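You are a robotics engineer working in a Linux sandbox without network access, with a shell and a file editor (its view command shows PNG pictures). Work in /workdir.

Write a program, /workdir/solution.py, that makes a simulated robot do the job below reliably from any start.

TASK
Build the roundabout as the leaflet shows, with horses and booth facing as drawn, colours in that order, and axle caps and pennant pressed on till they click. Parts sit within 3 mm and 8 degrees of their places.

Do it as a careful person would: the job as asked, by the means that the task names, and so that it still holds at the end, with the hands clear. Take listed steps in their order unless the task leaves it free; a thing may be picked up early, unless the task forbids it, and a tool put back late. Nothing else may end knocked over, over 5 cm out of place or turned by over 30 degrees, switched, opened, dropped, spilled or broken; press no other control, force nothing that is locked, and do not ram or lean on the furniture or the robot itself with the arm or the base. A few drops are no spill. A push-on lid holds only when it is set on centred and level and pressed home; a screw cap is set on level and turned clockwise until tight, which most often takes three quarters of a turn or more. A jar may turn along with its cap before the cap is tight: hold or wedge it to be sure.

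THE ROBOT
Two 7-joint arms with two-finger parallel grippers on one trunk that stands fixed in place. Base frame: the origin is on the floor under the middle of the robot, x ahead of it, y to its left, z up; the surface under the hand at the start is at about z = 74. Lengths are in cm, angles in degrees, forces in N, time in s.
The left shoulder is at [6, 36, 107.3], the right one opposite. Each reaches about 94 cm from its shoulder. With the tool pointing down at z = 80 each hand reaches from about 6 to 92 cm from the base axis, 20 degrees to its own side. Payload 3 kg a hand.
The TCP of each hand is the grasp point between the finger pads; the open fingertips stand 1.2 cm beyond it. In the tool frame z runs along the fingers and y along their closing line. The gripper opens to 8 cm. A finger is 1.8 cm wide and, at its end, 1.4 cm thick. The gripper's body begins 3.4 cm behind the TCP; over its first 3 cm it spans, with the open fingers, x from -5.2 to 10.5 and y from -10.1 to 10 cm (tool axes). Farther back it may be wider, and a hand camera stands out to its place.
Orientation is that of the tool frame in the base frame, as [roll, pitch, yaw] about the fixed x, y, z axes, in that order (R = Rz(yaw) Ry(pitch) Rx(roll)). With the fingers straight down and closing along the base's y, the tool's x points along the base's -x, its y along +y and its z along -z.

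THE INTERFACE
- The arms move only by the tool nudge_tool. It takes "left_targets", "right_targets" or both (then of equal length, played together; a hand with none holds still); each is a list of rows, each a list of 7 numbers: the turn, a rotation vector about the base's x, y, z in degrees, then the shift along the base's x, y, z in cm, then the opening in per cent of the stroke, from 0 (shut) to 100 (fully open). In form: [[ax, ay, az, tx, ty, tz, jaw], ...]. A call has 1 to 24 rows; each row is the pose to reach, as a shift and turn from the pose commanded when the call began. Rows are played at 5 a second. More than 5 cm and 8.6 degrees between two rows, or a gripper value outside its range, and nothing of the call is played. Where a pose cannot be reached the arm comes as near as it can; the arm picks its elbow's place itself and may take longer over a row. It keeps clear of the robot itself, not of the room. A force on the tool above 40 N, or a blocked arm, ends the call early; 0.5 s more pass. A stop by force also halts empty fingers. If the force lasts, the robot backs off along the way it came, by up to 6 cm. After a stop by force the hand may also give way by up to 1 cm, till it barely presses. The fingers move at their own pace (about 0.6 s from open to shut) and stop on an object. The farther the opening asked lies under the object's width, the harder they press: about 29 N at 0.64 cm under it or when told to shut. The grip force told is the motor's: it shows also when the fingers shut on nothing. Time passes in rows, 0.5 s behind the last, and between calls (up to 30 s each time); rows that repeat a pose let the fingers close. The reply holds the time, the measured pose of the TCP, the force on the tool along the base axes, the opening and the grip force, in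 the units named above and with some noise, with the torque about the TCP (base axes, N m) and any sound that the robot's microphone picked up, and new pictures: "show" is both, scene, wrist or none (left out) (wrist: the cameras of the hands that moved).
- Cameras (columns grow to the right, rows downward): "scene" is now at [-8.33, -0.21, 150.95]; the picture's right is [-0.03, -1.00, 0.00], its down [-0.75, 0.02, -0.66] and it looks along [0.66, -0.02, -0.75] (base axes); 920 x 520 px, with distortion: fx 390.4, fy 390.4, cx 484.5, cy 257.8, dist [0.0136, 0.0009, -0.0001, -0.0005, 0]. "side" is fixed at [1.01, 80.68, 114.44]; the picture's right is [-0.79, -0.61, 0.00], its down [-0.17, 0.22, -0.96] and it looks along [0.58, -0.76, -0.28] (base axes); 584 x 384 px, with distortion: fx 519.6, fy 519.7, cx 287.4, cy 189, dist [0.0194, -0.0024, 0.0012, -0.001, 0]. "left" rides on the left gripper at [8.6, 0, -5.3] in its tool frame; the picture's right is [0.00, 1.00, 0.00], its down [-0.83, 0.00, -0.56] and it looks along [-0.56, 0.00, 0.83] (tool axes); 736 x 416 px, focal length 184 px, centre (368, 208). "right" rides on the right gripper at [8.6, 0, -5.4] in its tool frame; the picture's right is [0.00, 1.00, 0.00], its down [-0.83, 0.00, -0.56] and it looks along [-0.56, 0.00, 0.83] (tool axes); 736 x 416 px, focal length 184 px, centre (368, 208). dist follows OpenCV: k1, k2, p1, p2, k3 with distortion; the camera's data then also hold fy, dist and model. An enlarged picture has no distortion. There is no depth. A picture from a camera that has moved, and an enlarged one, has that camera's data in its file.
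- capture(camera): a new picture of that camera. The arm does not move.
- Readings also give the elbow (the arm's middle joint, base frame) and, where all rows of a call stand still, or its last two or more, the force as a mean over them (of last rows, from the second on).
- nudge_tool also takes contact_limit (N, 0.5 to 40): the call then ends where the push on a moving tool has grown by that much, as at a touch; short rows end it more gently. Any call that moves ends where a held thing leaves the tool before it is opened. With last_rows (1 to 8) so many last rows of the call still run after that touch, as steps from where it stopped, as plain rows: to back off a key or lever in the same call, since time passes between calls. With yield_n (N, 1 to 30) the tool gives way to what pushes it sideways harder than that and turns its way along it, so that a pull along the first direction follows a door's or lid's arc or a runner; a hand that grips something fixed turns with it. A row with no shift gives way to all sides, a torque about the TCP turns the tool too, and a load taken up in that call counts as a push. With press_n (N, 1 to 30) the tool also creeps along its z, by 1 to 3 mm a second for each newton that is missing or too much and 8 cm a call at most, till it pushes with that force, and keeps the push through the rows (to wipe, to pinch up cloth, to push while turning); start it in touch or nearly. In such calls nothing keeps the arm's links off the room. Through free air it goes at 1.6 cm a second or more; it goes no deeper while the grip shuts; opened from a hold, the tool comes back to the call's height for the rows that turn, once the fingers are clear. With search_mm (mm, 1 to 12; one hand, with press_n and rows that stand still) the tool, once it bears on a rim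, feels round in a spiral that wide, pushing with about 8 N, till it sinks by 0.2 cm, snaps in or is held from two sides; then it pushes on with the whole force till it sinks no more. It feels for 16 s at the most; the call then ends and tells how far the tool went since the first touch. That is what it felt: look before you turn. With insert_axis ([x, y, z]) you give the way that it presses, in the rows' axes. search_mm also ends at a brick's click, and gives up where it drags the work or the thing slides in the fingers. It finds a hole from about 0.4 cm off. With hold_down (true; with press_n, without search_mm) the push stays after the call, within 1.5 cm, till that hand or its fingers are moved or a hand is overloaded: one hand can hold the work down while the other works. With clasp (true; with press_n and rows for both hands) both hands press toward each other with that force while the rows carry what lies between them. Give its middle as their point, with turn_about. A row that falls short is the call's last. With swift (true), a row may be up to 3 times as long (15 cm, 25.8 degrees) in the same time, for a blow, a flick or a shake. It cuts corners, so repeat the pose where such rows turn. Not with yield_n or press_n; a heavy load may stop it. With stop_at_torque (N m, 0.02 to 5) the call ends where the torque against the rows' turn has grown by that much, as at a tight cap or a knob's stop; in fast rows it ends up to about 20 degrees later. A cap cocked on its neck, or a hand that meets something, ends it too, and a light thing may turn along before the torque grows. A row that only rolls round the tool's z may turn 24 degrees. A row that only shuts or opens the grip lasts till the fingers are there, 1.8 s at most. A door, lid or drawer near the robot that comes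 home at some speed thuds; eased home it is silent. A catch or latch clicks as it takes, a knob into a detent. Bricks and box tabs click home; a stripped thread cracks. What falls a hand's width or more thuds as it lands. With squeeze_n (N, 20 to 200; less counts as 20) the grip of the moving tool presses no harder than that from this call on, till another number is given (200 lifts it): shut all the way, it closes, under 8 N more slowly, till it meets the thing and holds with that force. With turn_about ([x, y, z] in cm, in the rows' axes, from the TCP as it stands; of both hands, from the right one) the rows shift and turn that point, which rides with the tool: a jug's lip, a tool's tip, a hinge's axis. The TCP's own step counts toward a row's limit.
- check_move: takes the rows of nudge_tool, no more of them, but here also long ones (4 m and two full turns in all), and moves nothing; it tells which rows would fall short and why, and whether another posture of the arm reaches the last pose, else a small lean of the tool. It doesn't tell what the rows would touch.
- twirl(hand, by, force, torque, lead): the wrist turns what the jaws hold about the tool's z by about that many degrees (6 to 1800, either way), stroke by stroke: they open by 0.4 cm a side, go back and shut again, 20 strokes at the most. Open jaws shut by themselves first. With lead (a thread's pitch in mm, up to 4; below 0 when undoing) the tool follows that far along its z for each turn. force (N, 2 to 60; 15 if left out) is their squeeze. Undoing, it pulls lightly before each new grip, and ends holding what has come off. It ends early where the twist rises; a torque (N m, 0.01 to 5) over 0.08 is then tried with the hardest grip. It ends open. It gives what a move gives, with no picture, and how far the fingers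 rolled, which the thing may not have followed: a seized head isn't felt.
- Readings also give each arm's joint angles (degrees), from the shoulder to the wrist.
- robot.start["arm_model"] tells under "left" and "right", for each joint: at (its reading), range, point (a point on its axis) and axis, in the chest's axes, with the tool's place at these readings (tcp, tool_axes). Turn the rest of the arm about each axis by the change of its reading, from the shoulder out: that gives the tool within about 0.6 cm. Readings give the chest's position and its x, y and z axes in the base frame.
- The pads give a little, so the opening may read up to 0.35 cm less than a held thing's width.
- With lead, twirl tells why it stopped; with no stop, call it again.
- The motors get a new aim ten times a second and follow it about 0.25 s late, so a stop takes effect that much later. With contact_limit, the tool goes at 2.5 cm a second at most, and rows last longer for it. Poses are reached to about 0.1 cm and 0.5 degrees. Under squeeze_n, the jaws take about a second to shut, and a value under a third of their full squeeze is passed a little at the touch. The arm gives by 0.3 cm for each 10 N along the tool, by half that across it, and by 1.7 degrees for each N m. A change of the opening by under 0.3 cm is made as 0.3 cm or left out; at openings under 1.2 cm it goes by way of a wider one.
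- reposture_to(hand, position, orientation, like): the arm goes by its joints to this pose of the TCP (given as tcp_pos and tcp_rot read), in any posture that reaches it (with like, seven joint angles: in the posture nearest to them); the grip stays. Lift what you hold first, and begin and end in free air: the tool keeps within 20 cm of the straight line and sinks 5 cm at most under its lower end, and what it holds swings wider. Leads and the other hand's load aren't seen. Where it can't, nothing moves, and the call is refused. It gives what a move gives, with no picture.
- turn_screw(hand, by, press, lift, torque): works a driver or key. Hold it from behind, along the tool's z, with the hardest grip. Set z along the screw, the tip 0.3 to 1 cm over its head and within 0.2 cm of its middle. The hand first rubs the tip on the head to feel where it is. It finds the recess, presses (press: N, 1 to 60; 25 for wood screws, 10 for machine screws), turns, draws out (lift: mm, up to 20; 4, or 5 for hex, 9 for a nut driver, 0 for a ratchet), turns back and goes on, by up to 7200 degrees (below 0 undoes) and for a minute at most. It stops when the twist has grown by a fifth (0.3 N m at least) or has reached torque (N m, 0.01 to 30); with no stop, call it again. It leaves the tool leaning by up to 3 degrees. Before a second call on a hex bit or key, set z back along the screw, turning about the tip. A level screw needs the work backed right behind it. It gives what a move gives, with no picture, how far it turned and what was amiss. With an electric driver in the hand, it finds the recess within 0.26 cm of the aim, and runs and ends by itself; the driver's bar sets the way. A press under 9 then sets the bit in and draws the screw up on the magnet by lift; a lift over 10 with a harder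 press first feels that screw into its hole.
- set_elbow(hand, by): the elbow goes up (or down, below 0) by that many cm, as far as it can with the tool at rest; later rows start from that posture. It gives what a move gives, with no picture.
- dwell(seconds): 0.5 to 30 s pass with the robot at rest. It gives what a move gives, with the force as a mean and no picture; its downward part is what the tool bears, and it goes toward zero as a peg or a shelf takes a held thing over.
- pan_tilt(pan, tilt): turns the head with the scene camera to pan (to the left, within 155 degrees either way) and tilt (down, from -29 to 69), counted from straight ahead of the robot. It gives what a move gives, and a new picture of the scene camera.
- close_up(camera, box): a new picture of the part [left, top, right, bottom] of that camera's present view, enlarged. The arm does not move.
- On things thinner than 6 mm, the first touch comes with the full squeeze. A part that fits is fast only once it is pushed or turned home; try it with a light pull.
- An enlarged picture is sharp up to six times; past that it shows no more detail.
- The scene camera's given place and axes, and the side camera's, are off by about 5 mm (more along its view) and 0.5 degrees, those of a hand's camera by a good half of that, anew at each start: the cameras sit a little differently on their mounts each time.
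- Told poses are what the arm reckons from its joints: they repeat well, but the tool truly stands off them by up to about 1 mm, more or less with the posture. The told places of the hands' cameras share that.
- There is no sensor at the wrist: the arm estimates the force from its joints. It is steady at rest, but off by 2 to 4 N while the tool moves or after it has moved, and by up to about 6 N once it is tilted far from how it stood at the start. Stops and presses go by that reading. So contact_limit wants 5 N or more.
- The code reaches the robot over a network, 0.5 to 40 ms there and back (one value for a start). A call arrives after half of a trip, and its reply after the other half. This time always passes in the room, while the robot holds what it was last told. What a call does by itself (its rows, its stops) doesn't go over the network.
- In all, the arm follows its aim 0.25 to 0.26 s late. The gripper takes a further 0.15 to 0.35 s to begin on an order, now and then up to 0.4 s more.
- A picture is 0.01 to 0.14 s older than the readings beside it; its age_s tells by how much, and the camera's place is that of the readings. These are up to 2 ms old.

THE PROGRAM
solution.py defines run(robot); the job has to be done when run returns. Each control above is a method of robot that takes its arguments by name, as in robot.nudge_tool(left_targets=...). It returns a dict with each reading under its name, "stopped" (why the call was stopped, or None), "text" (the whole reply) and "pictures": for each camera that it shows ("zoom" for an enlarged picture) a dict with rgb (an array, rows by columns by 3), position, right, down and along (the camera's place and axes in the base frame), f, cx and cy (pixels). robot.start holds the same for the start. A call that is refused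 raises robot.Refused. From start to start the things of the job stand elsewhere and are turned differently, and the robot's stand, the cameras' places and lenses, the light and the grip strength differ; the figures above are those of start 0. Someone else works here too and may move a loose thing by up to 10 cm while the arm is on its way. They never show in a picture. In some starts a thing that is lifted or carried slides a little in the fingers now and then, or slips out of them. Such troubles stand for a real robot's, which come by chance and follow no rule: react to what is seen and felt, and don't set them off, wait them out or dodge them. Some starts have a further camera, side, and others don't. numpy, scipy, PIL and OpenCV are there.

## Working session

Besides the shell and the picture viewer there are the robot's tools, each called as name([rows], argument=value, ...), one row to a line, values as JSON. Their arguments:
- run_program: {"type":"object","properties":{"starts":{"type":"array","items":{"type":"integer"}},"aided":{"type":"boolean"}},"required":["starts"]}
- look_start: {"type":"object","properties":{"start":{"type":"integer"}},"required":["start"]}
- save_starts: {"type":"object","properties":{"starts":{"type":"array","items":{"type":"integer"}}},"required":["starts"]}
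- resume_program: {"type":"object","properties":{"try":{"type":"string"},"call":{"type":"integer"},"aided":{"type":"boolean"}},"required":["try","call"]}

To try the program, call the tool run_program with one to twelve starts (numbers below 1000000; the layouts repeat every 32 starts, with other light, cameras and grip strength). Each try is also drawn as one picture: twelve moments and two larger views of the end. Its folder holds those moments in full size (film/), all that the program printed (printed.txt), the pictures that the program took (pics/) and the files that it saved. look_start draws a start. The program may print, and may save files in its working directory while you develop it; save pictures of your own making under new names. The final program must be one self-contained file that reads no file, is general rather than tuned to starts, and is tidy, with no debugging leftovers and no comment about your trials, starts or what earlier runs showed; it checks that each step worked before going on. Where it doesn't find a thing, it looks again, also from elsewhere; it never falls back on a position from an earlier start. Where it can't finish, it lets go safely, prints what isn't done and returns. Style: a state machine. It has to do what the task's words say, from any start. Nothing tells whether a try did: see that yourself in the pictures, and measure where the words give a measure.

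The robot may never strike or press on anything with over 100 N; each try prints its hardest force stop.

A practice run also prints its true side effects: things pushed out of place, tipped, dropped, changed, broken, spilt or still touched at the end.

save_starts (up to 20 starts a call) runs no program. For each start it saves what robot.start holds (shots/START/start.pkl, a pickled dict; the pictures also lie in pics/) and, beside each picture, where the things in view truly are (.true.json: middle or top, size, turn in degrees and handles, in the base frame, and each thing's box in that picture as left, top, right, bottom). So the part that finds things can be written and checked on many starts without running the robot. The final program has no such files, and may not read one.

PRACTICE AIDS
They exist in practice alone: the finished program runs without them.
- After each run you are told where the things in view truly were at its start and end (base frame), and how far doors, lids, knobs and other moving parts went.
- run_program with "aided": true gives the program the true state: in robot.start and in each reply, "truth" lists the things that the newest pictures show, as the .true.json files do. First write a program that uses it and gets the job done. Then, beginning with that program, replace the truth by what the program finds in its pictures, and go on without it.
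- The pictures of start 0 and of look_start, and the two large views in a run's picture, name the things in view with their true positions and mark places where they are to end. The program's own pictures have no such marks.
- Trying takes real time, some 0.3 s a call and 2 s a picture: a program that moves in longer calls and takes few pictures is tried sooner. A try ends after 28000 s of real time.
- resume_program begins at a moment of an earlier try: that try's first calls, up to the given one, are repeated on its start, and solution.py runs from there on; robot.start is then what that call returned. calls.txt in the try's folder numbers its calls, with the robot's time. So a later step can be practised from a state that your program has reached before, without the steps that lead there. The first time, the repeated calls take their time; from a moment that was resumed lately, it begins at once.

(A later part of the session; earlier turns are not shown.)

```bash
cd /workdir/dev && cat src/j_job.py
```

```text
# ---------------------------------------------------------------------------------------------
# The job
# ---------------------------------------------------------------------------------------------

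class State(Enum):
    SURVEY = auto()
    CALIBRATE = auto()
    REHEARSE = auto()
    CHOOSE = auto()
    SEARCH = auto()
    SHIFT_MODEL = auto()
    APPROACH = auto()
    GRASP = auto()
    CARRY = auto()
    FIND_MODEL = auto()
    LOWER = auto()
    PRESS = auto()
    RELEASE = auto()
    CHECK = auto()
    RECOVER = auto()
    INSPECT = auto()
    RETREAT = auto()
    DONE = auto()


TOUCH, GUIDED = 6.0, (10.0, 14.0)   # N: at a touch; where a pin's chamfer guides a part, at first and later
FEELING = 7.0           # the last stretch of a hand's way down, in which a touch stops it
HEADROOM = 2.0          # that a travelling hand keeps over the heights
MAST_GRIP = (0, 0, MAST_HEIGHT - 1.5)
MODEL_LIFT, MODEL_WEIGHT = 0.95, 22.0   # most of the lift goes into the arm's give
DITHER = [(0, 0), (0, 0), (0.12, 0), (-0.12, 0), (0, 0.1), (0, -0.1)]   # along and across the camera's view


def flight(arm, goal, lowest, hop, skyline, points):
    """The lowest clear way to a pose: where to rise to, and the poses and postures to swing
    through, in which no joint turns by more than a hop (degrees) from one to the next."""
    kinematics = arm.kinematics
    postures = np.array([arm.joints, kinematics.solve([goal])[0][0]])
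    for level in np.arange(lowest, max(lowest, 118) + 1, 2.0):
        start, end = (raised(tool, max(level - tool[2, 3], 0)) for tool in (arm.aim, goal))
        postures, misses = kinematics.solve([start, end], postures, rounds=6)
        path = np.linspace(*postures, 40)
        touching = skyline.touches(kinematics.links(path))
        leaving = np.logical_and.accumulate(touching[:-1])
        if (misses.max() < 0.3 and touching.sum() == leaving.sum()
                and overhang(skyline.hand, kinematics.forward(path)[0], points).max() < -HEADROOM):
            hops = np.linspace(*postures, int(np.abs(postures[1] - postures[0]).max() / hop) + 2)[1:]
            return start, list(zip([*kinematics.forward(hops)[0][:-1], end], hops))
    return None, []


def twist(thing, place):
    """By how much a thing is turned from the nearest of the ways in which it looks right in its place."""
    period = thing.kind.period
    return wrapped(heading((inverse(place) @ thing.pose)[:, 0]), period) if period else 0.0


def sits(thing, seat, place):
    """Whether a thing is well within the tolerance of its place. What is pressed on may face any way."""
    return length((thing.pose - place)[:3, 3]) < 0.25 and (seat.pressed or abs(twist(thing, place)) < 7)


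def on_table(where):
    """The level pose of the base that is nearest to a pose."""
    return shift(*where[:2, 3], TABLE_HEIGHT + PLATE_HEIGHT) @ turn(Z, heading(where[:, 0]))


class Job:
    """The state machine: each state is a method that returns the next state."""

    def __init__(self, robot):
        self.robot = robot
        self.arms = [Arm(robot, side) for side in ("left", "right")]
        self.site = self.head = self.head_fix = self.explained = None
        self.seat = self.plan = self.held = self.origin = self.last_seen = None
        self.errands, self.barred = [], []
        self.tries = collections.Counter()
        self.given_up = False

    def run(self):
        state = State.SURVEY
        while state is not State.DONE:
            try:
                state = getattr(self, state.name.lower())()
            except Slipped:
                state = State.RECOVER
            except self.robot.Refused as refusal:
                state = State.DONE if self.exhausted("refusal", 2) else self.give_up(refusal)
        undone = [seat.kind.name for seat in SEATS if not self.site or seat not in self.site.fitted]
        print("Not fitted: " + ", ".join(undone) if undone else "The roundabout is built.")

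    def give_up(self, reason):
        print("Giving up:", reason)
        self.given_up = True
        return self.replan(None) if self.held else State.RETREAT

    def exhausted(self, what, limit):
        """Counts a try at something for the present seat; tells whether there were too many."""
        self.tries[what, self.seat] += 1
        return self.tries[what, self.seat] > limit

    # Moving

    def body(self, arm):
        """Points on a hand and on what it holds, in the tool frame."""
        points = hand_points(round(max(arm.jaw, arm.opening), 1), 1.0)
        if self.held and arm is self.plan.arm:
            points = np.concatenate([points, carry(inverse(self.plan.grip), self.held.kind.mesh.points(0.6))])
        return points

    def hovering(self, arm, tool, least=0.0):
        """The pose raised until the hand is over all that stands near."""
        return raised(tool, max(overhang(self.site.skyline(self.held).hand, [tool], self.body(arm))[0], least))

    def fly(self, arm, goal):
        """Takes a hand up and over all that is in the way, to above a pose."""
        skyline, points = self.site.skyline(self.held), self.body(arm)
        low = min(arm.aim[2, 3], goal[2, 3])
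        for lowest, hop in ((low, 130), (low, 45), (106, 45)):
            start, hops = flight(arm, goal, lowest, hop, skyline, points)
            if hops and arm.move(start, rest=0) and all(arm.swing(*hop) for hop in hops):
                return True
        return False

    def travel(self, arm, goal):
        """Parks the other hand and brings this one to a pose, if need be by way of open space."""
        self.park([other for other in self.arms if other is not arm and goal is not arm.park])
        hub = (48, arm.park[1, 3] / 2, 100)
        if not (self.fly(arm, goal) or all(
                self.fly(arm, stop) for stop in (pose(arm.aim[:3, :3], hub), pose(goal[:3, :3], hub), goal))):
            return False
        if arm.aim[2, 3] - goal[2, 3] > FEELING + 1 and not arm.move(raised(goal, FEELING), stride=2.5, rest=0):
            return False
        return distance(arm.aim, goal) < 0.05 or arm.move(goal, stride=0.5, contact_limit=2 * TOUCH)

    def park(self, arms):
        for arm in arms:
            if distance(arm.tool, arm.park) > 1:
                self.travel(arm, arm.park)

    def visit(self, point, yaws, onward=np.eye(4)):
        """Brings a hand over a point, its camera looking toward one of the yaws, from where it can
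        also make an onward motion; gives its arm."""
        skyline, choices = self.site.skyline(), []
        for arm in self.arms:
            tools = np.array([self.hovering(arm, hand_pose(point, yaw, lean)) for yaw in yaws for lean in (0, -25, 25)])
            costs = (np.maximum(strain(arm, tools, skyline), strain(arm, onward @ tools, skyline))
                     + (tools[:, 2, 3] - point[2]) / 4 + 3 * (1 + tools[:, 2, 2]) + distance(arm.tool, tools[0]) / 40)
            choices += [(cost, arm, tool) for cost, tool in zip(costs, tools) if np.isfinite(cost)]
        choices.sort(key=lambda choice: choice[0])
        return next((arm for _, arm, tool in choices[:3] if self.travel(arm, tool)), None)

    # Looking

    def head_view(self):
        self.park(self.arms)
        view = scene_view(self.robot)
        view.camera = view.camera @ self.head_fix
        return view

    def look_at(self, arm, thing, margin):
        """An enlarged view of a thing, in which the fingers and all other things can hide it."""
        view = arm.look(carry(thing.pose, thing.kind.mesh.vertices), margin)
        return view.behind(self.site.items(thing) + arm.fingers)

    def sight(self, arm, thing):
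        """Measures where a loose thing lies, or forgets it if it is not there; tells which."""
        view = self.look_at(arm, thing, 1.5)
        seen = flagged(relocate(thing, view, 1.0), view)
        if seen.score < LIKELY:
            self.forget(thing)
        else:
            thing.pose, thing.score, thing.faced = seen.pose, seen.score, seen.faced
        return thing in self.site.loose

    def forget(self, thing):
        self.site.loose.remove(thing)
        self.last_seen = thing.middle

    def missing(self):
        """The kinds of the parts that are neither fitted nor known to lie somewhere."""
        wanted = collections.Counter(seat.kind for seat in SEATS if seat not in self.site.fitted)
        return list((wanted - collections.Counter(thing.kind for thing in self.site.loose)).elements())

    def find_parts(self, view):
        """Adds the missing parts that a view shows to what is known; they are then no longer clutter."""
        things = detect(view, self.missing(), self.site.items())
        self.site.loose += things
        self.explained |= cv2.dilate(silhouette(self.head, [thing.item for thing in things]), disc(8)) > 0
        self.site.clutter = clutter(self.head, self.explained)

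    def measure_grip(self):
        """Measures how the part sits in the fingers; tells whether it has slid."""
        plan, thing = self.plan, self.held
        arm, before = plan.arm, plan.grip
        thing.pose = arm.tool @ inverse(plan.grip)
        if arm.opening < 0.4 * min(pinch.width for pinch in thing.kind.pinches):
            raise Slipped
        view = self.look_at(arm, thing, 1.0)
        seen = refit(thing, view)
        thing.score = seen.score
        if seen.score > LIKELY:
            thing.pose, plan.grip = seen.pose, inverse(seen.pose) @ arm.tool
        return distance(before, plan.grip) > 0.25

    def measure_model(self, arm):
        """Measures where the base stands; tells whether it is about where it was believed to be."""
        site = self.site
        view = arm.look(carry(site.base, BASE.vertices * (1, 1, 0)), 2.0).behind(site.items()[1:] + arm.fingers)
        base, score = fit_base([site.base], view, 2.0)
        if score > LIKELY:
            site.move_base(on_table(base))
        return score > LIKELY

    def measure_seat(self):
        """Finds the deck, or else the base with what is on its mast, and so the plan's seat;
        tells whether they are there."""
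        plan, site = self.plan, self.site
        arm, seat, frame = plan.arm, plan.seat, site.where(plan.seat)
        if seat.on_deck:
            group, spread = [site.fitted[DECK_SEAT]], (0.1, 0.1, 0.07, 1.0, 1.0, 3.0)
        else:
            group = [thing for other, thing in site.fitted.items() if other.on_mast]
            spread = (0.15, 0.15, 0.07, 0.2, 0.2, 0.7)
        items = [(BASE, site.base)] * (not seat.on_deck) + [thing.item for thing in group]
        screens = [thing.item for thing in (*site.fitted.values(), *site.loose) if thing not in group] + arm.fingers
        origin = items[0][1]
        view = arm.look([frame[:3, 3], plan.thing.middle, origin[:3, 3]], 5.5)
        step, score = track(items, screens, view, spread)
        if score < 0.3:
            return False
        plan.frame = nudged(origin, step) @ inverse(origin) @ frame
        if seat.on_deck:
            site.move_deck(nudged(origin, step))
        else:
            site.move_base(on_table(nudged(origin, step)))
        return True

    def peer_round(self):
        """Measures a seat that the held part hides from beside it, and comes back over it."""
        plan = self.plan
        arm = plan.arm
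        aside = shift(*polar(-9, arm.kinematics.bearing(plan.over[:3, 3]))) @ plan.over
        return self.travel(arm, self.hovering(arm, aside)) and self.measure_seat() and self.travel(arm, plan.over)

    # Choosing

    def adopt(self, plans):
        """Takes the best of the plans whose poses have not been found out of reach."""
        def allowed(plan):
            return not any(arm is plan.arm and min(distance(tool, plan.pick), distance(tool, plan.place)) < 2.5
                           for arm, tool in self.barred)

        plan = next(filter(allowed, sorted(plans, key=lambda plan: plan.cost)), None)
        self.plan = plan or self.plan
        return bool(plan)

    def replan(self, seat):
        """Finds a new way to a seat or a free spot for the held part; else it goes back where it lay."""
        plan = self.plan
        picks = {plan.arm: Grips.of([(plan.grip, plan.width, 0.0, 0.0)])}
        if not self.adopt(Planner(self.site, plan.thing, seat).options(picks)):
            self.plan = replace(plan, frame=None, stance=self.origin @ inverse(plan.grip))
        return State.CARRY

    # States

    def survey(self):
        """Finds the base with the head camera."""
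        if self.exhausted("survey", 4):
            return self.give_up("the cameras don't find the base")
        for arm in self.arms:
            arm.move(raised(arm.tool, max(108 - arm.tool[2, 3], 0)), rest=0)
            arm.move(arm.park)
        self.head = scene_view(self.robot)
        base, score = find_base(self.head)
        if score < 0.5:
            return State.SURVEY
        self.explained = cv2.dilate(silhouette(self.head, [(BASE, base)]), disc(8)) > 0
        self.head_fix = inverse(base) @ self.head.camera
        self.site = Site(self.arms, on_table(base), clutter(self.head, self.explained))
        return State.CALIBRATE

    def calibrate(self):
        """Finds how the three cameras sit from their views of the base, then finds the parts."""
        site, bases = self.site, []
        middle, plate = carry(site.base, BASE.middle * (1, 1, 0)), carry(site.base, BASE.vertices * (1, 1, 0))
        for arm in self.arms:
            views, bearing = [], arm.kinematics.bearing(middle)
            over = middle + (*polar(-8, bearing), 17 + self.tries["survey", None])
            for yaw, lean in ((-75, 0), (0, 18), (75, 0), (0, -18)):
                self.travel(arm, hand_pose(over, bearing + yaw, lean))
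                views.append(arm.look(plate, 0.5))
            arm.table_hue = np.median([view.commonest_hue([(BASE, site.base)]) for view in views], axis=0)
            for view in views:
                view.table_hue = arm.table_hue
            found = calibrate(views, site.base)
            if not found:
                self.park(self.arms)
                return State.SURVEY
            arm.mount = arm.mount @ nudged(np.eye(4), found[0])
            bases.append(found[1])
        site.base = on_table(np.mean(bases, axis=0))
        for arm, base in zip(self.arms, bases):
            arm.offset = shift(*(site.base - base)[:3, 3])
            arm.tool, arm.aim = arm.offset @ arm.tool, arm.offset @ arm.aim
        told = self.head.camera
        step = align([(BASE, self.head, lambda step: inverse(nudged(told, step)) @ site.base)], [0.5] * 6,
                     (3, 2, 2), difference(told, site.base @ self.head_fix))
        self.head.camera = nudged(told, step)
        self.head_fix = inverse(told) @ self.head.camera
        self.find_parts(self.head)
        return State.REHEARSE

    def rehearse(self):
        """Finds the parts that lie or that the growing model would shut in, to move them beforehand."""
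        future = self.site.supposing(self.site.base)
        for seat in SEATS:
            things = [thing for thing in future.loose if thing.kind is seat.kind]
            if things:
                plans = [plan for thing in things for plan in Planner(future, thing, seat).options()[:1]]
                future.loose.remove(min(plans, key=lambda plan: plan.cost).thing if plans else things[0])
                self.errands += [] if plans and tilt(things[0].pose) < 20 else things[:1]
            future.fitted[seat] = Thing(seat.kind, future.where(seat))
        return State.CHOOSE

    def choose(self):
        """Picks the next part to move and a plan for it."""
        site = self.site
        self.errands = [errand for errand in self.errands if isinstance(errand, Berth) or errand in site.loose]
        self.seat = next((seat for seat in SEATS if seat not in site.fitted), None)
        if self.given_up or not self.seat:
            return State.RETREAT if self.given_up else State.INSPECT
        if self.exhausted("choose", 40):
            return self.give_up(f"the {self.seat.kind.name} would not go on")
        if self.errands and isinstance(self.errands[0], Berth):
            return State.SHIFT_MODEL
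        seat = None if self.errands else self.seat
        things = self.errands[:1] or [thing for thing in site.loose if thing.kind is seat.kind]
        if not things:
            return State.SEARCH
        if self.adopt([plan for thing in things for plan in Planner(site, thing, seat).options()]):
            return State.APPROACH
        way = [] if self.exhausted("clear the way", 6) else site.blockers(things[0], seat) or site.shunt(things[0])
        if way or self.errands:
            self.errands = way + self.errands if way else self.errands[1:]
        elif self.barred:
            self.barred = []
        elif self.exhausted("second look", 3):
            return self.give_up(f"no hand can take the {self.seat.kind.name}")
        else:
            arm = self.visit(things[0].middle, np.array([0, 120, 240]) + 40 * self.tries["second look", seat])
            if not arm or not self.sight(arm, things[0]):
                return State.SEARCH
        return State.CHOOSE

    def search(self):
        """Looks for the missing parts: with the head, and in between with a hand from close by,
        where a part was last seen and round the model."""
        if self.exhausted("search", 18):
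            return self.give_up(f"the {self.seat.kind.name} is nowhere to be seen")
        count = self.tries["search", self.seat]
        if count % 6 == 1:
            view = self.head_view()
            bare = bare_table(view)
            for thing in list(self.site.loose):
                covered = bare[silhouette(view, [thing.item]) > 0]
                if thing.kind.colour != GREY and covered.sum() > 0.6 * len(covered):
                    self.site.loose.remove(thing)
        else:
            centre = self.site.base[:3, 3] if self.last_seen is None or count % 2 else self.last_seen
            yaw = 137.5 * count
            point = np.array([*centre[:2] + polar(1.5 * count // 2, yaw + 180), TABLE_HEIGHT])
            arm = self.visit(point + (0, 0, 16), (yaw - 40, yaw, yaw + 40))
            if not arm:
                return State.SEARCH
            arm.grip(STROKE)
            view = arm.look([point], 10.0)
        self.find_parts(view)
        return State.CHOOSE

    def shift_model(self):
        """Lifts the model a little by its mast and stands it on the first errand's berth."""
        site, berth = self.site, self.errands[0].pose
        if distance(site.base, berth) < 0.15 or self.exhausted(self.errands[0], 4):
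            self.errands.pop(0)
            return State.CHOOSE
        others = site.lying_in(site.swept(berth) & ~site.swept(site.base))
        if others:
            self.errands = others + self.errands
            return State.CHOOSE
        arm = self.visit(carry(site.base, MAST_GRIP), range(0, 360, 30), berth @ inverse(site.base))
        if not arm or not self.measure_model(arm):
            return State.FIND_MODEL
        pick = pose(arm.aim[:3, :3], carry(site.base, MAST_GRIP))
        grip = inverse(site.base) @ pick
        arm.move(raised(pick, 4), jaw=3.0, rest=4)
        if arm.move(pick, stride=0.5, contact_limit=TOUCH + 2):
            with contextlib.suppress(Slipped):
                arm.grip(0)
                arm.move(raised(arm.aim, MODEL_LIFT), stride=0.15)
                arm.move(berth @ inverse(site.base) @ arm.aim, stride=0.5, contact_limit=2 * TOUCH)
                arm.move(raised(arm.aim, -MODEL_LIFT), stride=0.15, contact_limit=MODEL_WEIGHT + TOUCH)
            site.move_base(on_table(arm.tool @ inverse(grip)))
            arm.grip(3.0)
        arm.move(raised(arm.aim, 4), stride=1.0)
        return State.CHOOSE if self.measure_model(arm) else State.FIND_MODEL

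    def approach(self):
        """Hovers over the part and measures where it lies."""
        plan = self.plan
        arm, thing = plan.arm, plan.thing
        arm.jaw, believed = min(plan.width + 3.5, STROKE), thing.pose
        if not self.travel(arm, self.hovering(arm, plan.pick, 2.0)) or not arm.reaches(plan.pick):
            self.barred.append((arm, plan.pick))
            return State.CHOOSE
        if not self.sight(arm, thing):
            return State.SEARCH
        if not thing.faced:
            thing.faced = True
            other = self.visit(thing.middle, hand_yaw(plan.pick) + np.array([-90, 90]))
            return State.CHOOSE if not other or self.sight(other, thing) else State.SEARCH
        if distance(believed, thing.pose) < 0.15:
            return State.GRASP
        plans = Planner(self.site, thing, plan.seat).options()
        for other in plans:
            other.cost -= 2.0 * (other.arm is arm and distance(other.pick, plan.pick) < 1.2)
        if not self.adopt(plans):
            return State.CHOOSE
        if self.plan.arm is arm and distance(self.plan.pick, plan.pick) < 1.5:
            return State.GRASP
        return State.CHOOSE if self.exhausted("approach", 10) else State.APPROACH

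    def grasp(self):
        """Goes down round the part, shuts the fingers and lifts it."""
        plan = self.plan
        arm, thing, pick = plan.arm, plan.thing, plan.pick
        above, wide = raised(pick, arm.tool[2, 3] - pick[2, 3]), span(plan.width, plan.skew) + 2 * GAP
        arm.move(above, jaw=wide, rest=4)
        arm.move(pick, stride=0.5, contact_limit=TOUCH)
        if arm.tool[2, 3] - pick[2, 3] < 0.2:
            if arm.stopped:
                arm.move(raised(arm.tool, 0.08))
            arm.grip(0)
        if arm.jaw or not -0.45 < arm.opening - plan.width < 0.25:
            arm.grip(wide)
            arm.move(above)
            self.barred += [(arm, pick)] * self.exhausted("grasp", 1)
            return State.CHOOSE
        gripped = inverse(plan.grip)
        gripped[(0, 2), 3] = (inverse(arm.tool) @ pick @ gripped)[(0, 2), 3]
        self.held, self.origin, plan.grip = thing, arm.tool, inverse(gripped)
        arm.move(above, stride=1.5)
        return State.CARRY

    def carry(self):
        """Brings the part over its place and lines it up."""
        plan = self.plan
        arm = plan.arm
        if self.exhausted("carry", 60):
            return State.RELEASE if self.given_up else self.give_up(f"the {plan.thing.kind.name} can't be put down")
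        if self.measure_grip():
            return self.replan(plan.seat)
        over = plan.over
        if distance(arm.tool, over) > 1 and not (self.travel(arm, over) and arm.reaches(plan.place)):
            self.barred.append((arm, plan.place))
            return self.replan(plan.seat)
        for _ in range(3):
            if self.measure_grip():
                return self.replan(plan.seat)
            if plan.seated and not self.measure_seat():
                return State.LOWER if self.peer_round() else State.FIND_MODEL
            over, before = plan.over, arm.tool
            arm.move(over, rest=2)
            if distance(before, over) < 0.15:
                break
        return State.LOWER

    def find_model(self):
        """The model is not where it was: finds it again with the head."""
        if self.exhausted("find model", 3):
            return self.give_up("the model is not in sight")
        base, score = find_base(self.head_view().behind(self.site.assembly()[1:]))
        if score > 0.4:
            self.site.move_base(on_table(base))
        return self.replan(self.plan.seat) if self.held else State.CHOOSE

    def miss(self):
        """The part did not go on its pin: it is lined up anew, or set down to be taken afresh."""
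        self.tries["thread", self.plan.seat] += 1
        return State.CARRY if self.tries["thread", self.plan.seat] % len(DITHER) else self.replan(None)

    def lower(self):
        """Lowers the part until it is in its place or meets something."""
        plan = self.plan
        arm, seat, above = plan.arm, plan.seat, plan.arm.aim
        drop = above[2, 3] - plan.place[2, 3]
        if not plan.seated:
            arm.move(raised(above, -drop), stride=0.25, contact_limit=TOUCH)
            return State.RELEASE
        attempt, unloaded = self.tries["thread", seat] % len(DITHER), arm.force[2]
        aside = turn(Z, hand_yaw(above))[:2, :2] @ DITHER[attempt]
        if aside.any():
            arm.move(shift(*aside) @ above)
        threaded, arm.clicked = shift(*aside, -min(drop - 0.05, HOVER + 0.8)) @ above, False
        arm.move(threaded, stride=0.15, contact_limit=GUIDED[attempt > 0])
        bearing = arm.tool[2, 3] - threaded[2, 3] > 0.12 and arm.force[2] > unloaded + TOUCH
        if (above[2, 3] - arm.tool[2, 3] < HOVER + 0.35 or (bearing and not seat.pressed)
                or (seat.on_two_pins and self.measure_grip())):
            arm.move(above)
            return self.miss()
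        if seat.pressed:
            return State.PRESS
        for short, stride in ((0.7, 0.45), (0.03, 0.15), (0.03, 0.15)):
            way = arm.tool[2, 3] - plan.place[2, 3] - short
            if way > 0.07:
                arm.move(raised(arm.aim, -way), stride=stride, contact_limit=TOUCH + 2)
                if arm.stopped and arm.tool[2, 3] - (plan.frame @ plan.grip)[2, 3] < seat.fall:
                    break
        return State.RELEASE

    def press(self):
        """Pushes a cap or the pennant on till it clicks."""
        arm = self.plan.arm
        for force in (16, 24, 30):
            if not arm.clicked:
                arm.move(arm.aim, rest=12, press_n=force, insert_axis=[0, 0, -1])
        if arm.clicked:
            return State.RELEASE
        arm.move(self.plan.over, stride=0.5)
        return self.miss()

    def release(self):
        """Lets go and rises."""
        plan = self.plan
        arm = plan.arm
        if arm.stopped:
            arm.move(raised(arm.tool, 0.05))
        self.held.pose = arm.tool @ inverse(plan.grip)
        self.held = None
        arm.grip(plan.width + 2 * GAP)
        arm.move(self.hovering(arm, arm.aim, 2.0), stride=1.0)
        arm.grip(min(plan.width + 3.5, STROKE))
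        return State.CHECK

    def check(self):
        """Sees where the part has come to rest."""
        plan, site = self.plan, self.site
        thing = plan.thing
        self.errands = [other for other in self.errands if other is not thing]
        if plan.seated:
            thing.pose = shift(*thing.pose[:2, 3], plan.frame[2, 3]) @ turn(Z, heading(thing.pose[:, 0]))
        elif tilt(thing.pose) < thing.kind.stands + 5:
            thing.pose = shift(*thing.pose[:2, 3], TABLE_HEIGHT) @ turn(Z, heading(thing.pose[:, 0]))
        if (self.sight(plan.arm, thing) and plan.seated and sits(thing, plan.seat, plan.frame)
                and (plan.arm.clicked or not plan.seat.pressed)):
            site.loose.remove(thing)
            thing.pose = site.where(plan.seat) @ turn(Z, twist(thing, plan.frame))
            site.fitted[plan.seat] = thing
            self.barred = []
        return State.CHOOSE

    def recover(self):
        """The part has left the fingers: it may have fallen into its place, else it has to be found."""
        plan, thing = self.plan, self.held
        if not thing:
            return State.CHOOSE
        print(f"The {thing.kind.name} slipped out of the fingers.")
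        if distance(raised(plan.arm.tool, plan.place[2, 3] - plan.arm.tool[2, 3]), plan.place) < 0.5:
            return State.RELEASE
        thing.pose, self.held = plan.arm.tool @ inverse(plan.grip), None
        self.forget(thing)
        return State.SEARCH

    def inspect(self):
        """Looks the finished model over."""
        return State.RETREAT

    def retreat(self):
        """Parks both hands."""
        if self.site:
            self.park(self.arms)
        return State.DONE


def run(robot):
    Job(robot).run()
```

run_program(starts=[14,15,17,19,22,24], aided=true)

```text
start 14: the program ran to its end; ended at 939 s after 605 calls; force stops 0; side effects: none; picture: runs/029_start14/film.png
truly, at the start (base frame, cm): thrust collar middle [80.6, 29.7, 74.4], turned -169.0 degrees; large gear middle [55.6, 21.8, 75.2], turned 119.0 degrees; idler gear middle [39.5, 11.4, 74.5], turned 55.0 degrees; red crank wheel middle [67.8, -15.6, 75.5], turned -16.0 degrees; pay booth middle [60.2, -19.6, 76.1], turned 96.0 degrees; roundabout deck middle [70.4, 24.5, 75.0], turned -179.0 degrees; red horse middle [62.5, -9.7, 75.9], turned 70.0 degrees; teal horse middle [80.0, -24.3, 75.9], turned -17.0 degrees; yellow horse middle [55.3, 10.9, 75.9], turned -95.0 degrees; red horse middle [74.0, -17.0, 75.9], turned 180.0 degrees; teal horse middle [51.9, 4.0, 75.9], turned -124.0 degrees; yellow horse middle [76.6, 9.2, 75.9], turned -121.0 degrees; purple striped drum middle [75.3, -6.5, 75.1], turned 95.0 degrees; red striped drum middle [46.1, 9.6, 75.1], turned 146.0 degrees; striped canopy middle [86.9, -34.6, 75.3], turned 24.0 degrees; axle cap middle [80.0, -14.7, 74.5], turned -49.0 degrees
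truly, at the end (base frame, cm): thrust collar middle [64.7, 8.0, 76.4], turned -49.0 degrees; large gear middle [64.7, 8.0, 78.0], turned -30.0 degrees; idler gear middle [64.7, 2.5, 77.3], turned 0.0 degrees; red crank wheel middle [64.7, -0.6, 78.3], turned -90.0 degrees; pay booth middle [69.1, -0.3, 78.1], turned -90.0 degrees; roundabout deck middle [64.7, 8.1, 80.2], turned -30.0 degrees; red horse middle [69.3, 8.2, 81.3], turned 90.0 degrees; teal horse middle [62.5, 4.0, 81.3], turned -30.0 degrees; yellow horse middle [67.1, 4.2, 81.3], turned 30.0 degrees; red horse middle [60.1, 8.0, 81.3], turned -89.0 degrees; teal horse middle [66.9, 12.1, 81.3], turned 151.0 degrees; yellow horse middle [62.3, 12.0, 81.3], turned -150.0 degrees; purple striped drum middle [64.7, 8.1, 82.3], turned 90.0 degrees; red striped drum middle [64.7, 8.1, 84.5], turned 90.0 degrees; striped canopy middle [64.7, 8.0, 86.9], turned -46.0 degrees; axle cap middle [64.7, -0.6, 78.5], turned 55.0 degrees
The roundabout is built.

start 15: the program ran to its end; ended at 861 s after 557 calls; force stops 0; side effects: none; picture: runs/029_start15/film.png
truly, at the start (base frame, cm): thrust collar middle [76.8, 23.2, 74.4], turned 155.0 degrees; large gear middle [50.8, 29.8, 75.2], turned 154.0 degrees; idler gear middle [49.1, 20.1, 74.5], turned -153.0 degrees; red crank wheel middle [48.7, 2.9, 75.5], turned -175.0 degrees; pay booth middle [62.3, -10.9, 76.1], turned -33.0 degrees; roundabout deck middle [67.7, 26.3, 75.0], turned 178.0 degrees; red horse middle [78.3, -5.8, 75.9], turned 152.0 degrees; teal horse middle [45.4, 10.9, 75.9], turned 98.0 degrees; yellow horse middle [69.9, -9.2, 75.9], turned 73.0 degrees; red horse middle [77.4, 18.6, 75.9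], turned 126.0 degrees; teal horse middle [55.1, -25.3, 75.9], turned 163.0 degrees; yellow horse middle [55.6, -6.5, 75.9], turned 54.0 degrees; purple striped drum middle [74.0, 13.7, 75.1], turned -13.0 degrees; red striped drum middle [86.3, -30.8, 75.1], turned -127.0 degrees; striped canopy middle [69.6, -23.7, 75.3], turned -170.0 degrees; axle cap middle [54.9, -17.3, 74.5], turned -82.0 degrees
truly, at the end (base frame, cm): thrust collar middle [64.7, 8.0, 76.4], turned -87.0 degrees; large gear middle [64.7, 8.0, 78.0], turned -90.0 degrees; idler gear middle [64.7, 2.5, 77.3], turned 90.0 degrees; red crank wheel middle [64.7, -0.6, 78.3], turned -90.0 degrees; pay booth middle [69.1, -0.2, 78.1], turned -90.0 degrees; roundabout deck middle [64.7, 8.1, 80.2], turned -91.0 degrees; red horse middle [60.1, 8.1, 81.3], turned -91.0 degrees; teal horse middle [67.1, 12.0, 81.3], turned 149.0 degrees; yellow horse middle [62.4, 12.1, 81.3], turned -151.0 degrees; red horse middle [69.3, 8.0, 81.3], turned 88.0 degrees; teal horse middle [62.4, 4.1, 81.3], turned -31.0 degrees; yellow horse middle [67.0, 4.0, 81.3], turned 29.0 degrees; purple striped drum middle [64.7, 8.0, 82.3], turned -30.0 degrees; red striped drum middle [64.7, 8.0, 84.5], turned 30.0 degrees; striped canopy middle [64.7, 8.0, 86.9], turned -90.0 degrees; axle cap middle [64.7, 2.5, 78.5], turned 173.0 degrees
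The roundabout is built.

start 17: the program ran to its end; ended at 969 s after 638 calls; force stops 0; side effects: none; picture: runs/029_start17/film.png
truly, at the start (base frame, cm): thrust collar middle [74.0, -5.2, 74.4], turned -74.0 degrees; large gear middle [52.5, 29.9, 75.2], turned 86.0 degrees; idler gear middle [56.1, -7.0, 74.5], turned -148.0 degrees; red crank wheel middle [76.5, 14.4, 75.5], turned -171.0 degrees; pay booth middle [55.1, 7.0, 76.1], turned -114.0 degrees; roundabout deck middle [72.9, 29.8, 75.0], turned 53.0 degrees; red horse middle [45.1, 14.1, 75.9], turned -76.0 degrees; teal horse middle [76.4, -12.9, 75.9], turned 155.0 degrees; yellow horse middle [41.4, -4.5, 75.9], turned 166.0 degrees; red horse middle [55.2, 0.9, 75.9], turned -63.0 degrees; teal horse middle [49.0, 1.6, 75.9], turned -65.0 degrees; yellow horse middle [64.0, -7.3, 75.9], turned 117.0 degrees; purple striped drum middle [42.8, -0.2, 75.1], turned -24.0 degrees; red striped drum middle [50.7, -24.6, 75.1], turned -26.0 degrees; striped canopy middle [72.5, -29.9, 75.3], turned -90.0 degrees; axle cap middle [69.0, -8.3, 74.5], turned 126.0 degrees
truly, at the end (base frame, cm): thrust collar middle [64.7, 8.0, 76.4], turned -164.0 degrees; large gear middle [64.7, 8.0, 78.0], turned 30.0 degrees; idler gear middle [64.7, 2.5, 77.3], turned 0.0 degrees; red crank wheel middle [64.7, -0.6, 78.3], turned -91.0 degrees; pay booth middle [69.1, -0.3, 78.1], turned -90.0 degrees; roundabout deck middle [64.7, 8.0, 80.2], turned 90.0 degrees; red horse middle [69.3, 8.1, 81.3], turned 90.0 degrees; teal horse middle [67.0, 12.0, 81.3], turned 150.0 degrees; yellow horse middle [67.0, 4.1, 81.3], turned 30.0 degrees; red horse middle [60.1, 8.0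, 81.3], turned -90.0 degrees; teal horse middle [62.4, 4.1, 81.3], turned -30.0 degrees; yellow horse middle [62.3, 12.0, 81.3], turned -150.0 degrees; purple striped drum middle [64.7, 8.0, 82.3], turned -30.0 degrees; red striped drum middle [64.7, 8.0, 84.5], turned 150.0 degrees; striped canopy middle [64.7, 8.0, 86.9], turned 45.0 degrees; axle cap middle [64.7, 2.5, 78.5], turned 97.0 degrees
The roundabout is built.

start 19: the program ran to its end; ended at 1139 s after 722 calls; force stops 0; side effects: none; picture: runs/029_start19/film.png
truly, at the start (base frame, cm): thrust collar middle [53.5, 16.6, 74.4], turned -133.0 degrees; large gear middle [48.8, 7.1, 75.2], turned 85.0 degrees; idler gear middle [60.9, 23.5, 74.5], turned 147.0 degrees; red crank wheel middle [61.0, -36.3, 75.5], turned -15.0 degrees; pay booth middle [78.1, -11.3, 76.1], turned -31.0 degrees; roundabout deck middle [73.9, 26.4, 75.0], turned 68.0 degrees; red horse middle [51.1, -0.5, 75.9], turned -34.0 degrees; teal horse middle [62.2, -11.7, 75.9], turned 158.0 degrees; yellow horse middle [64.7, -6.3, 75.9], turned 75.0 degrees; red horse middle [71.8, -7.1, 75.9], turned -90.0 degrees; teal horse middle [47.2, -10.2, 75.9], turned -82.0 degrees; yellow horse middle [63.1, -26.3, 75.9], turned -17.0 degrees; purple striped drum middle [81.1, -5.5, 75.1], turned 69.0 degrees; red striped drum middle [68.7, -13.4, 75.1], turned -18.0 degrees; striped canopy middle [77.5, -26.9, 75.3], turned -93.0 degrees; axle cap middle [77.8, 13.7, 74.5], turned 54.0 degrees
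truly, at the end (base frame, cm): thrust collar middle [64.8, 8.1, 76.4], turned 18.0 degrees; large gear middle [64.8, 8.1, 78.0], turned 90.0 degrees; idler gear middle [64.8, 2.6, 77.3], turned 92.0 degrees; red crank wheel middle [64.8, -0.5, 78.3], turned -90.0 degrees; pay booth middle [69.2, -0.1, 78.1], turned -90.0 degrees; roundabout deck middle [64.7, 8.1, 80.2], turned -150.0 degrees; red horse middle [69.3, 8.2, 81.3], turned 90.0 degrees; teal horse middle [67.0, 12.1, 81.3], turned 150.0 degrees; yellow horse middle [62.4, 12.1, 81.3], turned -150.0 degrees; red horse middle [60.2, 8.1, 81.3], turned -90.0 degrees; teal horse middle [62.5, 4.1, 81.3], turned -30.0 degrees; yellow horse middle [67.1, 4.2, 81.3], turned 30.0 degrees; purple striped drum middle [64.8, 8.1, 82.3], turned -150.0 degrees; red striped drum middle [64.8, 8.1, 84.5], turned -150.0 degrees; striped canopy middle [64.8, 8.1, 86.9], turned 179.0 degrees; axle cap middle [64.8, 2.6, 78.5], turned -35.0 degrees
The crank wheel slipped out of the fingers.
The red horse slipped out of the fingers.
The roundabout is built.

start 22: the program ran to its end; ended at 1013 s after 666 calls; force stops 0; side effects: none; picture: runs/029_start22/film.png
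truly, at the start (base frame, cm): thrust collar middle [61.3, -15.3, 74.4], turned 5.0 degrees; large gear middle [46.4, 28.1, 75.2], turned 83.0 degrees; idler gear middle [58.7, 27.1, 74.5], turned -93.0 degrees; red crank wheel middle [51.8, 6.6, 75.5], turned -139.0 degrees; pay booth middle [70.5, -9.5, 76.1], turned -31.0 degrees; roundabout deck middle [71.3, 24.8, 75.0], turned -112.0 degrees; red horse middle [44.7, -21.8, 75.9], turned -93.0 degrees; teal horse middle [42.9, -8.9, 75.9], turned 139.0 degrees; yellow horse middle [77.7, 4.6, 75.9], turned -158.0 degrees; red horse middle [61.9, -6.0, 75.9], turned -3.0 degrees; teal horse middle [77.2, -9.0, 75.9], turned 38.0 degrees; yellow horse middle [79.2, -3.8, 75.9], turned 125.0 degrees; purple striped drum middle [56.1, -16.5, 75.1], turned 45.0 degrees; red striped drum middle [77.9, -20.5, 75.1], turned 118.0 degrees; striped canopy middle [85.6, -31.6, 75.3], turned 178.0 degrees; axle cap middle [62.9, -30.6, 74.5], turned 128.0 degrees
truly, at the end (base frame, cm): thrust collar middle [64.7, 8.0, 76.4], turned -160.0 degrees; large gear middle [64.7, 8.0, 78.0], turned 30.0 degrees; idler gear middle [64.7, 2.5, 77.3], turned 88.0 degrees; red crank wheel middle [64.7, -0.6, 78.3], turned -90.0 degrees; pay booth middle [69.1, -0.3, 78.1], turned -90.0 degrees; roundabout deck middle [64.7, 8.0, 80.2], turned -91.0 degrees; red horse middle [69.3, 8.0, 81.4], turned 90.0 degrees; teal horse middle [67.0, 12.0, 81.3], turned 149.0 degrees; yellow horse middle [67.0, 4.0, 81.3], turned 29.0 degrees; red horse middle [60.1, 8.0, 81.3], turned -91.0 degrees; teal horse middle [62.4, 4.0, 81.3], turned -31.0 degrees; yellow horse middle [62.4, 12.0, 81.3], turned -151.0 degrees; purple striped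 drum middle [64.7, 8.0, 82.3], turned -30.0 degrees; red striped drum middle [64.7, 8.0, 84.5], turned 150.0 degrees; striped canopy middle [64.7, 8.0, 86.9], turned 90.0 degrees; axle cap middle [64.7, -0.6, 78.5], turned 38.0 degrees
The red horse slipped out of the fingers.
The yellow horse slipped out of the fingers.
The teal horse slipped out of the fingers.
The roundabout is built.

start 24: the program ran to its end; ended at 974 s after 633 calls; force stops 0; side effects: none; picture: runs/029_start24/film.png
truly, at the start (base frame, cm): thrust collar middle [59.1, 32.2, 74.4], turned 2.0 degrees; large gear middle [49.6, 3.9, 75.2], turned 173.0 degrees; idler gear middle [45.8, 17.0, 74.5], turned 99.0 degrees; red crank wheel middle [35.5, -18.2, 75.5], turned -139.0 degrees; pay booth middle [42.6, 6.4, 76.1], turned 87.0 degrees; roundabout deck middle [73.3, 27.0, 75.0], turned -101.0 degrees; red horse middle [61.8, 22.6, 75.9], turned 51.0 degrees; teal horse middle [56.2, -22.6, 75.9], turned -55.0 degrees; yellow horse middle [60.5, -8.7, 75.9], turned -175.0 degrees; red horse middle [62.6, -18.0, 75.9], turned 62.0 degrees; teal horse middle [77.6, 6.2, 75.9], turned -15.0 degrees; yellow horse middle [57.5, -15.6, 75.9], turned 41.0 degrees; purple striped drum middle [76.8, -5.7, 75.1], turned -123.0 degrees; red striped drum middle [78.2, 11.7, 75.1], turned 78.0 degrees; striped canopy middle [72.8, -37.8, 75.3], turned -98.0 degrees; axle cap middle [77.4, 2.2, 74.5], turned -148.0 degrees
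truly, at the end (base frame, cm): thrust collar middle [64.7, 8.0, 76.4], turned 166.0 degrees; large gear middle [64.7, 8.0, 78.0], turned -90.0 degrees; idler gear middle [64.7, 2.5, 77.3], turned 90.0 degrees; red crank wheel middle [64.7, -0.6, 78.3], turned -90.0 degrees; pay booth middle [69.1, -0.2, 78.1], turned -90.0 degrees; roundabout deck middle [64.7, 8.0, 80.2], turned -151.0 degrees; red horse middle [69.3, 8.0, 81.3], turned 89.0 degrees; teal horse middle [67.1, 12.0, 81.3], turned 149.0 degrees; yellow horse middle [67.0, 4.0, 81.3], turned 29.0 degrees; red horse middle [60.1, 8.1, 81.3], turned -91.0 degrees; teal horse middle [62.4, 4.1, 81.3], turned -32.0 degrees; yellow horse middle [62.5, 12.1, 81.3], turned -151.0 degrees; purple striped drum middle [64.7, 8.0, 82.3], turned -90.0 degrees; red striped drum middle [64.7, 8.0, 84.5], turned 90.0 degrees; striped canopy middle [64.7, 8.1, 86.9], turned 180.0 degrees; axle cap middle [64.7, 2.5, 78.5], turned -132.0 degrees
The yellow horse slipped out of the fingers.
The yellow horse slipped out of the fingers.
The roundabout is built.
```

```bash
cd /workdir/dev && python brief.py '029*' | grep -v TRUTH | cut -c1-200 | head -120
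```

```text
== 029_start14
   #1 detect 18/18 [('yellow horse', 0.73, [76.6, 9.2], 0), ('pennant', 0.66, [78.6, 0.3], 90)]
  [40] rehearse->CHOOSE ['pennant'] (16.6s)
  [40] choose->APPROACH pennant right table c11.0 w3.72 pick [78.18 0.29 75.56] y180 l-20 place [46.62 -9.78 75.6 ] y150 l-20 (0.5s)
   #2 relocate pennant 0.91 moved [ 0.53 0.01 -0. 1.19 -0.33 -10.13] at [78.69 2.15 74.69] yaw -9.9 tilt 91.1
[63] >> pay booth right seat c0.0 w2.8 pick [ 60.3 -19.57 76.31] y-174 l-10 place [69.05 -0.27 78.31] y0 l-10 (0.4s)
  [72] approach->CHOOSE (1.7s)
  [355] choose->APPROACH yellow horse left table c7.8 w1.05 pick [76.63 9.3 77.05] y59 l0 place [49.91 19.95 77.09] y-150 l0 (1.0s)
[458] >> purple drum right seat c0.5 w2.4 pick [75.28 -6.68 75.88] y-99 l-38 place [64.81 7.94 83.08] y-45 l-38 (0.7s)
   #89 relocate purple drum 0.08 moved [ 0.56 -0.22 0. 0. 0. 2.02] at [75.86 -6.73 74. ] yaw 38.0 tilt 0.0
  [465] approach->SEARCH (0.4s)
   #90 detect 1/1 [('purple drum', 0.81, [69.3, -8.0], 0)]
  [554] choose->APPROACH pennant left table c13.4 w1.4 pick [42.68 -1.89 75.64] y-102 l-46 place [48.58 0.7 75.6 ] y-130 l31 (0.5s)
[578] >> pennant left seat c1.1 w1.4 pick [48.22 -0.17 75.35] y-39 l0 place [64.64 8.06 89.6 ] y-61 l0 (0.3s)
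  [603] choose->INSPECT (0.0s)
  elbow-wall 14.809999999999995 cpu 109.040918785
  snaps 3
== 029_start15
   #1 detect 18/18 [('pennant', 0.72, [54.7, 2.4], 90)]
  [37] rehearse->CHOOSE ['pennant'] (14.3s)
  [37] choose->APPROACH pennant left table c13.6 w1.4 pick [55.54 1.34 75.63] y-73 l31 place [38.58 19.72 75.58] y51 l-46 (0.3s)
[62] >> pay booth right seat c0.0 w2.0 pick [ 62.37 -10.88 76.31] y147 l-10 place [69.09 -0.33 78.31] y90 l-10 (0.4s)
  [73] approach->CHOOSE (1.8s)
[152] >> idler gear left seat c1.8 w1.3 pick [49.1 20.12 75.77] y-109 l-20 place [64.73 2.53 78.57] y-135 l-20 (0.6s)
   #24 relocate idler gear 0.15 moved [-0.67 -0.77 0. 0. 0. 0.23] at [48.43 19.36 74. ] yaw 26.1 tilt 0.0
  [158] approach->SEARCH (0.5s)
   #25 detect 1/1 [('idler gear', 0.84, [57.1, 20.5], 0)]
[369] >> yellow horse left seat c5.0 w1.05 SKEW-18 pick [69.69 -9.46 76.83] y-127 l-38 place [62.69 12.17 82.28] y29 l-38 (0.3s)
   call 382 reposture_to REFUSED it found no way there; nothing moved left [63. 12. 99.]
[475] >> red drum right seat c0.3 w2.4 pick [ 86.26 -30.76 75.9 ] y145 l-29 place [64.68 7.93 85.3 ] y-60 l-29 (0.8s)
   #94 refit red drum 0.88 moved [-0. 0.01 -0.08 0.2 0.04 7.6 ] at [64.63 8. 89.41] yaw 158.1 tilt 0.3
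  [493] carry->CARRY (2.2s)
[531] >> pennant right seat c1.7 w1.4 pick [38.17 18.81 75.35] y139 l0 place [64.62 8.05 89.6 ] y120 l0 (0.3s)
  [555] choose->INSPECT (0.0s)
  elbow-wall 12.799999999999997 cpu 100.95666667
  snaps 3
== 029_start17
   #1 detect 18/18 [('axle cap', 0.68, [51.2, 0.8], 0)]
  [40] rehearse->CHOOSE ['pennant'] (16.4s)
  [40] choose->APPROACH pennant right table c6.4 w1.4 pick [ 79.78 -20.88 75.35] y68 l0 place [ 45.61 -13.95 75.39] y-22 l0 (0.5s)
  [89] choose->APPROACH thrust collar right table c13.5 w1.8 pick [74.04 -5.18 75.35] y165 l0 place [38. 8. 75.39] y135 l0 (0.7s)
[248] >> axle cap left seat c3.1 w1.3 pick [51.2 0.78 75.4 ] y-180 l0 place [64.67 -0.57 79.32] y-75 l0 (0.5s)
   #41 relocate axle cap 0.35 moved [-1.7 -0.02 0. 0. 0. -0.17] at [49.49 0.76 74. ] yaw -0.2 tilt 0.0
  [256] approach->SEARCH (0.5s)
   #42 detect 0/1 []
  [269] choose->SEARCH (0.0s)
   #43 detect 0/1 []
  [273] choose->SEARCH (0.0s)
   #44 detect 0/1 []
  [278] choose->SEARCH (0.0s)
   #45 detect 0/1 []
  [284] choose->SEARCH (0.0s)
   #46 detect 1/1 [('axle cap', 0.89, [76.5, 9.4], 0)]
  [413] choose->APPROACH yellow horse left table c6.5 w1.05 pick [64.02 -7.44 76.86] y-63 l-10 place [41.97 10.95 76.9 ] y-120 l-10 (1.2s)
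  [587] choose->APPROACH pennant right table c13.0 w1.4 pick [ 45.72 -14.02 75.69] y-21 l-46 place [48.33 -0.84 75.6 ] y111 l31 (0.6s)
[610] >> pennant left seat c1.1 w1.4 pick [47.99 -0.14 75.35] y-172 l0 place [64.73 7.99 89.6 ] y-75 l0 (0.3s)
  [636] choose->INSPECT (0.0s)
  elbow-wall 14.490000000000002 cpu 108.884916671
  snaps 3
== 029_start19
   #1 detect 18/18 [('axle cap', 0.69, [49.0, -11.4], 0)]
  [37] rehearse->CHOOSE ['axle cap', 'pennant'] (14.4s)
  [37] choose->CHOOSE (1.2s)
  [37] choose->APPROACH teal horse right table c6.0 w1.05 pick [ 47.15 -10.04 76.86] y98 l-10 place [39.94 -4. 76.9 ] y-180 l-10 (1.1s)
  [58] choose->APPROACH axle cap right table c7.1 w1.3 pick [ 49.02 -11.43 75.4 ] y-45 l0 place [ 48. -10. 75.44] y105 l0 (0.8s)
   #6 relocate axle cap 0.09 moved [ 1.6 -0.03 -0. 0. 0. -0. ] at [ 50.61 -11.46 74. ] yaw 0.0 tilt 0.0
  [64] approach->SEARCH (0.4s)
   #7 detect 1/1 [('axle cap', 0.59, [75.0, 8.8], 90)]
  [73] choose->APPROACH pennant right table c12.6 w1.4 pick [ 53.46 -19.77 75.76] y-33 l-46 place [ 49.39 -12. 75.6 ] y111 l31 (0.2s)
[95] >> pay booth right seat c0.0 w2.0 pick [ 78.14 -11.32 76.31] y147 l-10 place [69.09 -0.27 78.31] y90 l-10 (0.3s)
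  [104] approach->CHOOSE (1.7s)
[206] >> crank wheel right seat c1.4 w3.6 pick [ 60.98 -36.32 75.42] y118 l0 place [64.64 -0.5 78.36] y45 l0 (0.6s)
   call 217: stop 3 (right hand): the held thing left the tool; the comma {} [([61.0, -36.31, 77.56], [-0.7, -3.4, -0.7])]
  [217] recover->SEARCH (0.0s)
   #36 detect 1/1 [('crank wheel', 0.84, [61.0, -36.3], 0)]
[226] >> crank wheel right seat c1.4 w3.6 pick [ 61.01 -36.25 75.42] y72 l0 place [64.64 -0.5 78.36] y45 l0 (0.6s)
   #39 refit crank wheel 0.82 moved [ 0.03 0.02 -0.06 0.83 -1.89 9.31] at [64.66 -0.43 79.27] yaw -80.8 tilt 2.1
  [241] carry->CARRY (2.5s)
[255] >> axle cap left seat c1.8 w1.3 pick [77.77 13.65 75.53] y30 l-10 place [64.7 2.49 79.45] y-60 l-10 (1.5s)
  [280] choose->CHOOSE (16.4s)
  [280] choose->SHIFT_MODEL (0.0s)
  [293] shift_model->CHOOSE (9.7s)
  [293] choose->SHIFT_MODEL (0.0s)
  [306] shift_model->CHOOSE (10.0s)
  [306] choose->SHIFT_MODEL (0.0s)
  [319] shift_model->CHOOSE (9.2s)
  [319] choose->SHIFT_MODEL (0.0s)
  [332] shift_model->CHOOSE (8.2s)
  [332] choose->SHIFT_MODEL (0.0s)
  [332] shift_model->CHOOSE (0.0s)
  [332] choose->APPROACH axle cap left table c12.5 w1.3 pick [74.91 9.06 75.72] y99 l-46 place [45. 15.07 75.6 ] y-90 l31 (0.4s)
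   #51 relocate axle cap 0.92 moved [ 0.13 0.69 -0.65 76.42 -64.47 -75.99] at [75.18 8.91 74. ] yaw 0.2 tilt 0.0 UNFACED
  [343] approach->CHOOSE (1.6s)
  [343] choose->APPROACH axle cap left table c7.1 w1.3 pick [75.18 8.96 75.4 ] y46 l0 place [42. 5. 75.44] y-45 l0 (0.7s)
   #55 refit axle cap 0.88 moved [ 0.02 -0.02 -0.18 0. 0.01 10.23] at [42.06 4.98 75.37] yaw -79.6 tilt 0.1
  [360] carry->CARRY (0.8s)
  [372] choose->SHIFT_MODEL (0.0s)
  [385] shift_model->CHOOSE (8.3s)
  [385] choose->SHIFT_MODEL (0.0s)
  [385] shift_model->CHOOSE (0.0s)
[462] >> red horse right seat c0.5 w1.05 pick [71.75 -7.13 76.83] y-87 l-38 place [60.14 8.03 82.22] y-89 l-38 (0.3s)
   call 472: stop 3 (right hand): the held thing left the tool; the comma {} [([71.78, -7.11, 78.99], [0.9, -1.4, -2.3])]
  [472] recover->SEARCH (0.0s)
   #76 detect 1/1 [('red horse', 0.79, [71.8, -7.7], 0)]
[530] >> yellow horse left seat c2.0 w1.05 pick [64.65 -6.53 76.83] y-103 l-38 place [62.66 12.27 82.25] y30 l-38 (0.3s)
   call 543 reposture_to REFUSED it found no way there; nothing moved left [63. 12. 99.]
[609] >> purple drum right seat c0.8 w2.4 pick [80.91 -5.55 76.16] y171 l-38 place [64.84 8.06 83.36] y-45 l-38 (0.5s)
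   call 624 reposture_to REFUSED it found no way there; nothing moved right [65. 8. 96.]
  [631] carry->CARRY (2.2s)
[695] >> pennant right seat c1.2 w1.4 pick [ 48.93 -11.27 75.35] y30 l0 place [64.76 8.11 89.6 ] y120 l0 (0.4s)
   #126 relocate pennant 0.79 moved [-0.13 0.07 -0. 0. 0. 29.32] at [ 48.8 -11.2 74. ] yaw -150.9 tilt 0.0
  [720] choose->INSPECT (0.0s)
  elbow-wall 13.0 cpu 178.031968328
  snaps 3
== 029_start22
   #1 detect 18/18 [('pennant', 0.66, [75.7, 10.8], 90)]
  [37] rehearse->CHOOSE ['pennant'] (17.2s)
  [37] choose->APPROACH pennant left table c7.4 w1.4 pick [74.82 11.99 75.62] y110 l-38 place [40.43 0.61 75.66] y-130 l-38 (0.5s)
[62] >> pay booth right seat c0.0 w2.0 pick [70.6 -9.54 76.31] y148 l-10 place [69.13 -0.31 78.31] y90 l-10 (0.4s)
  [73] approach->CHOOSE (1.8s)
```

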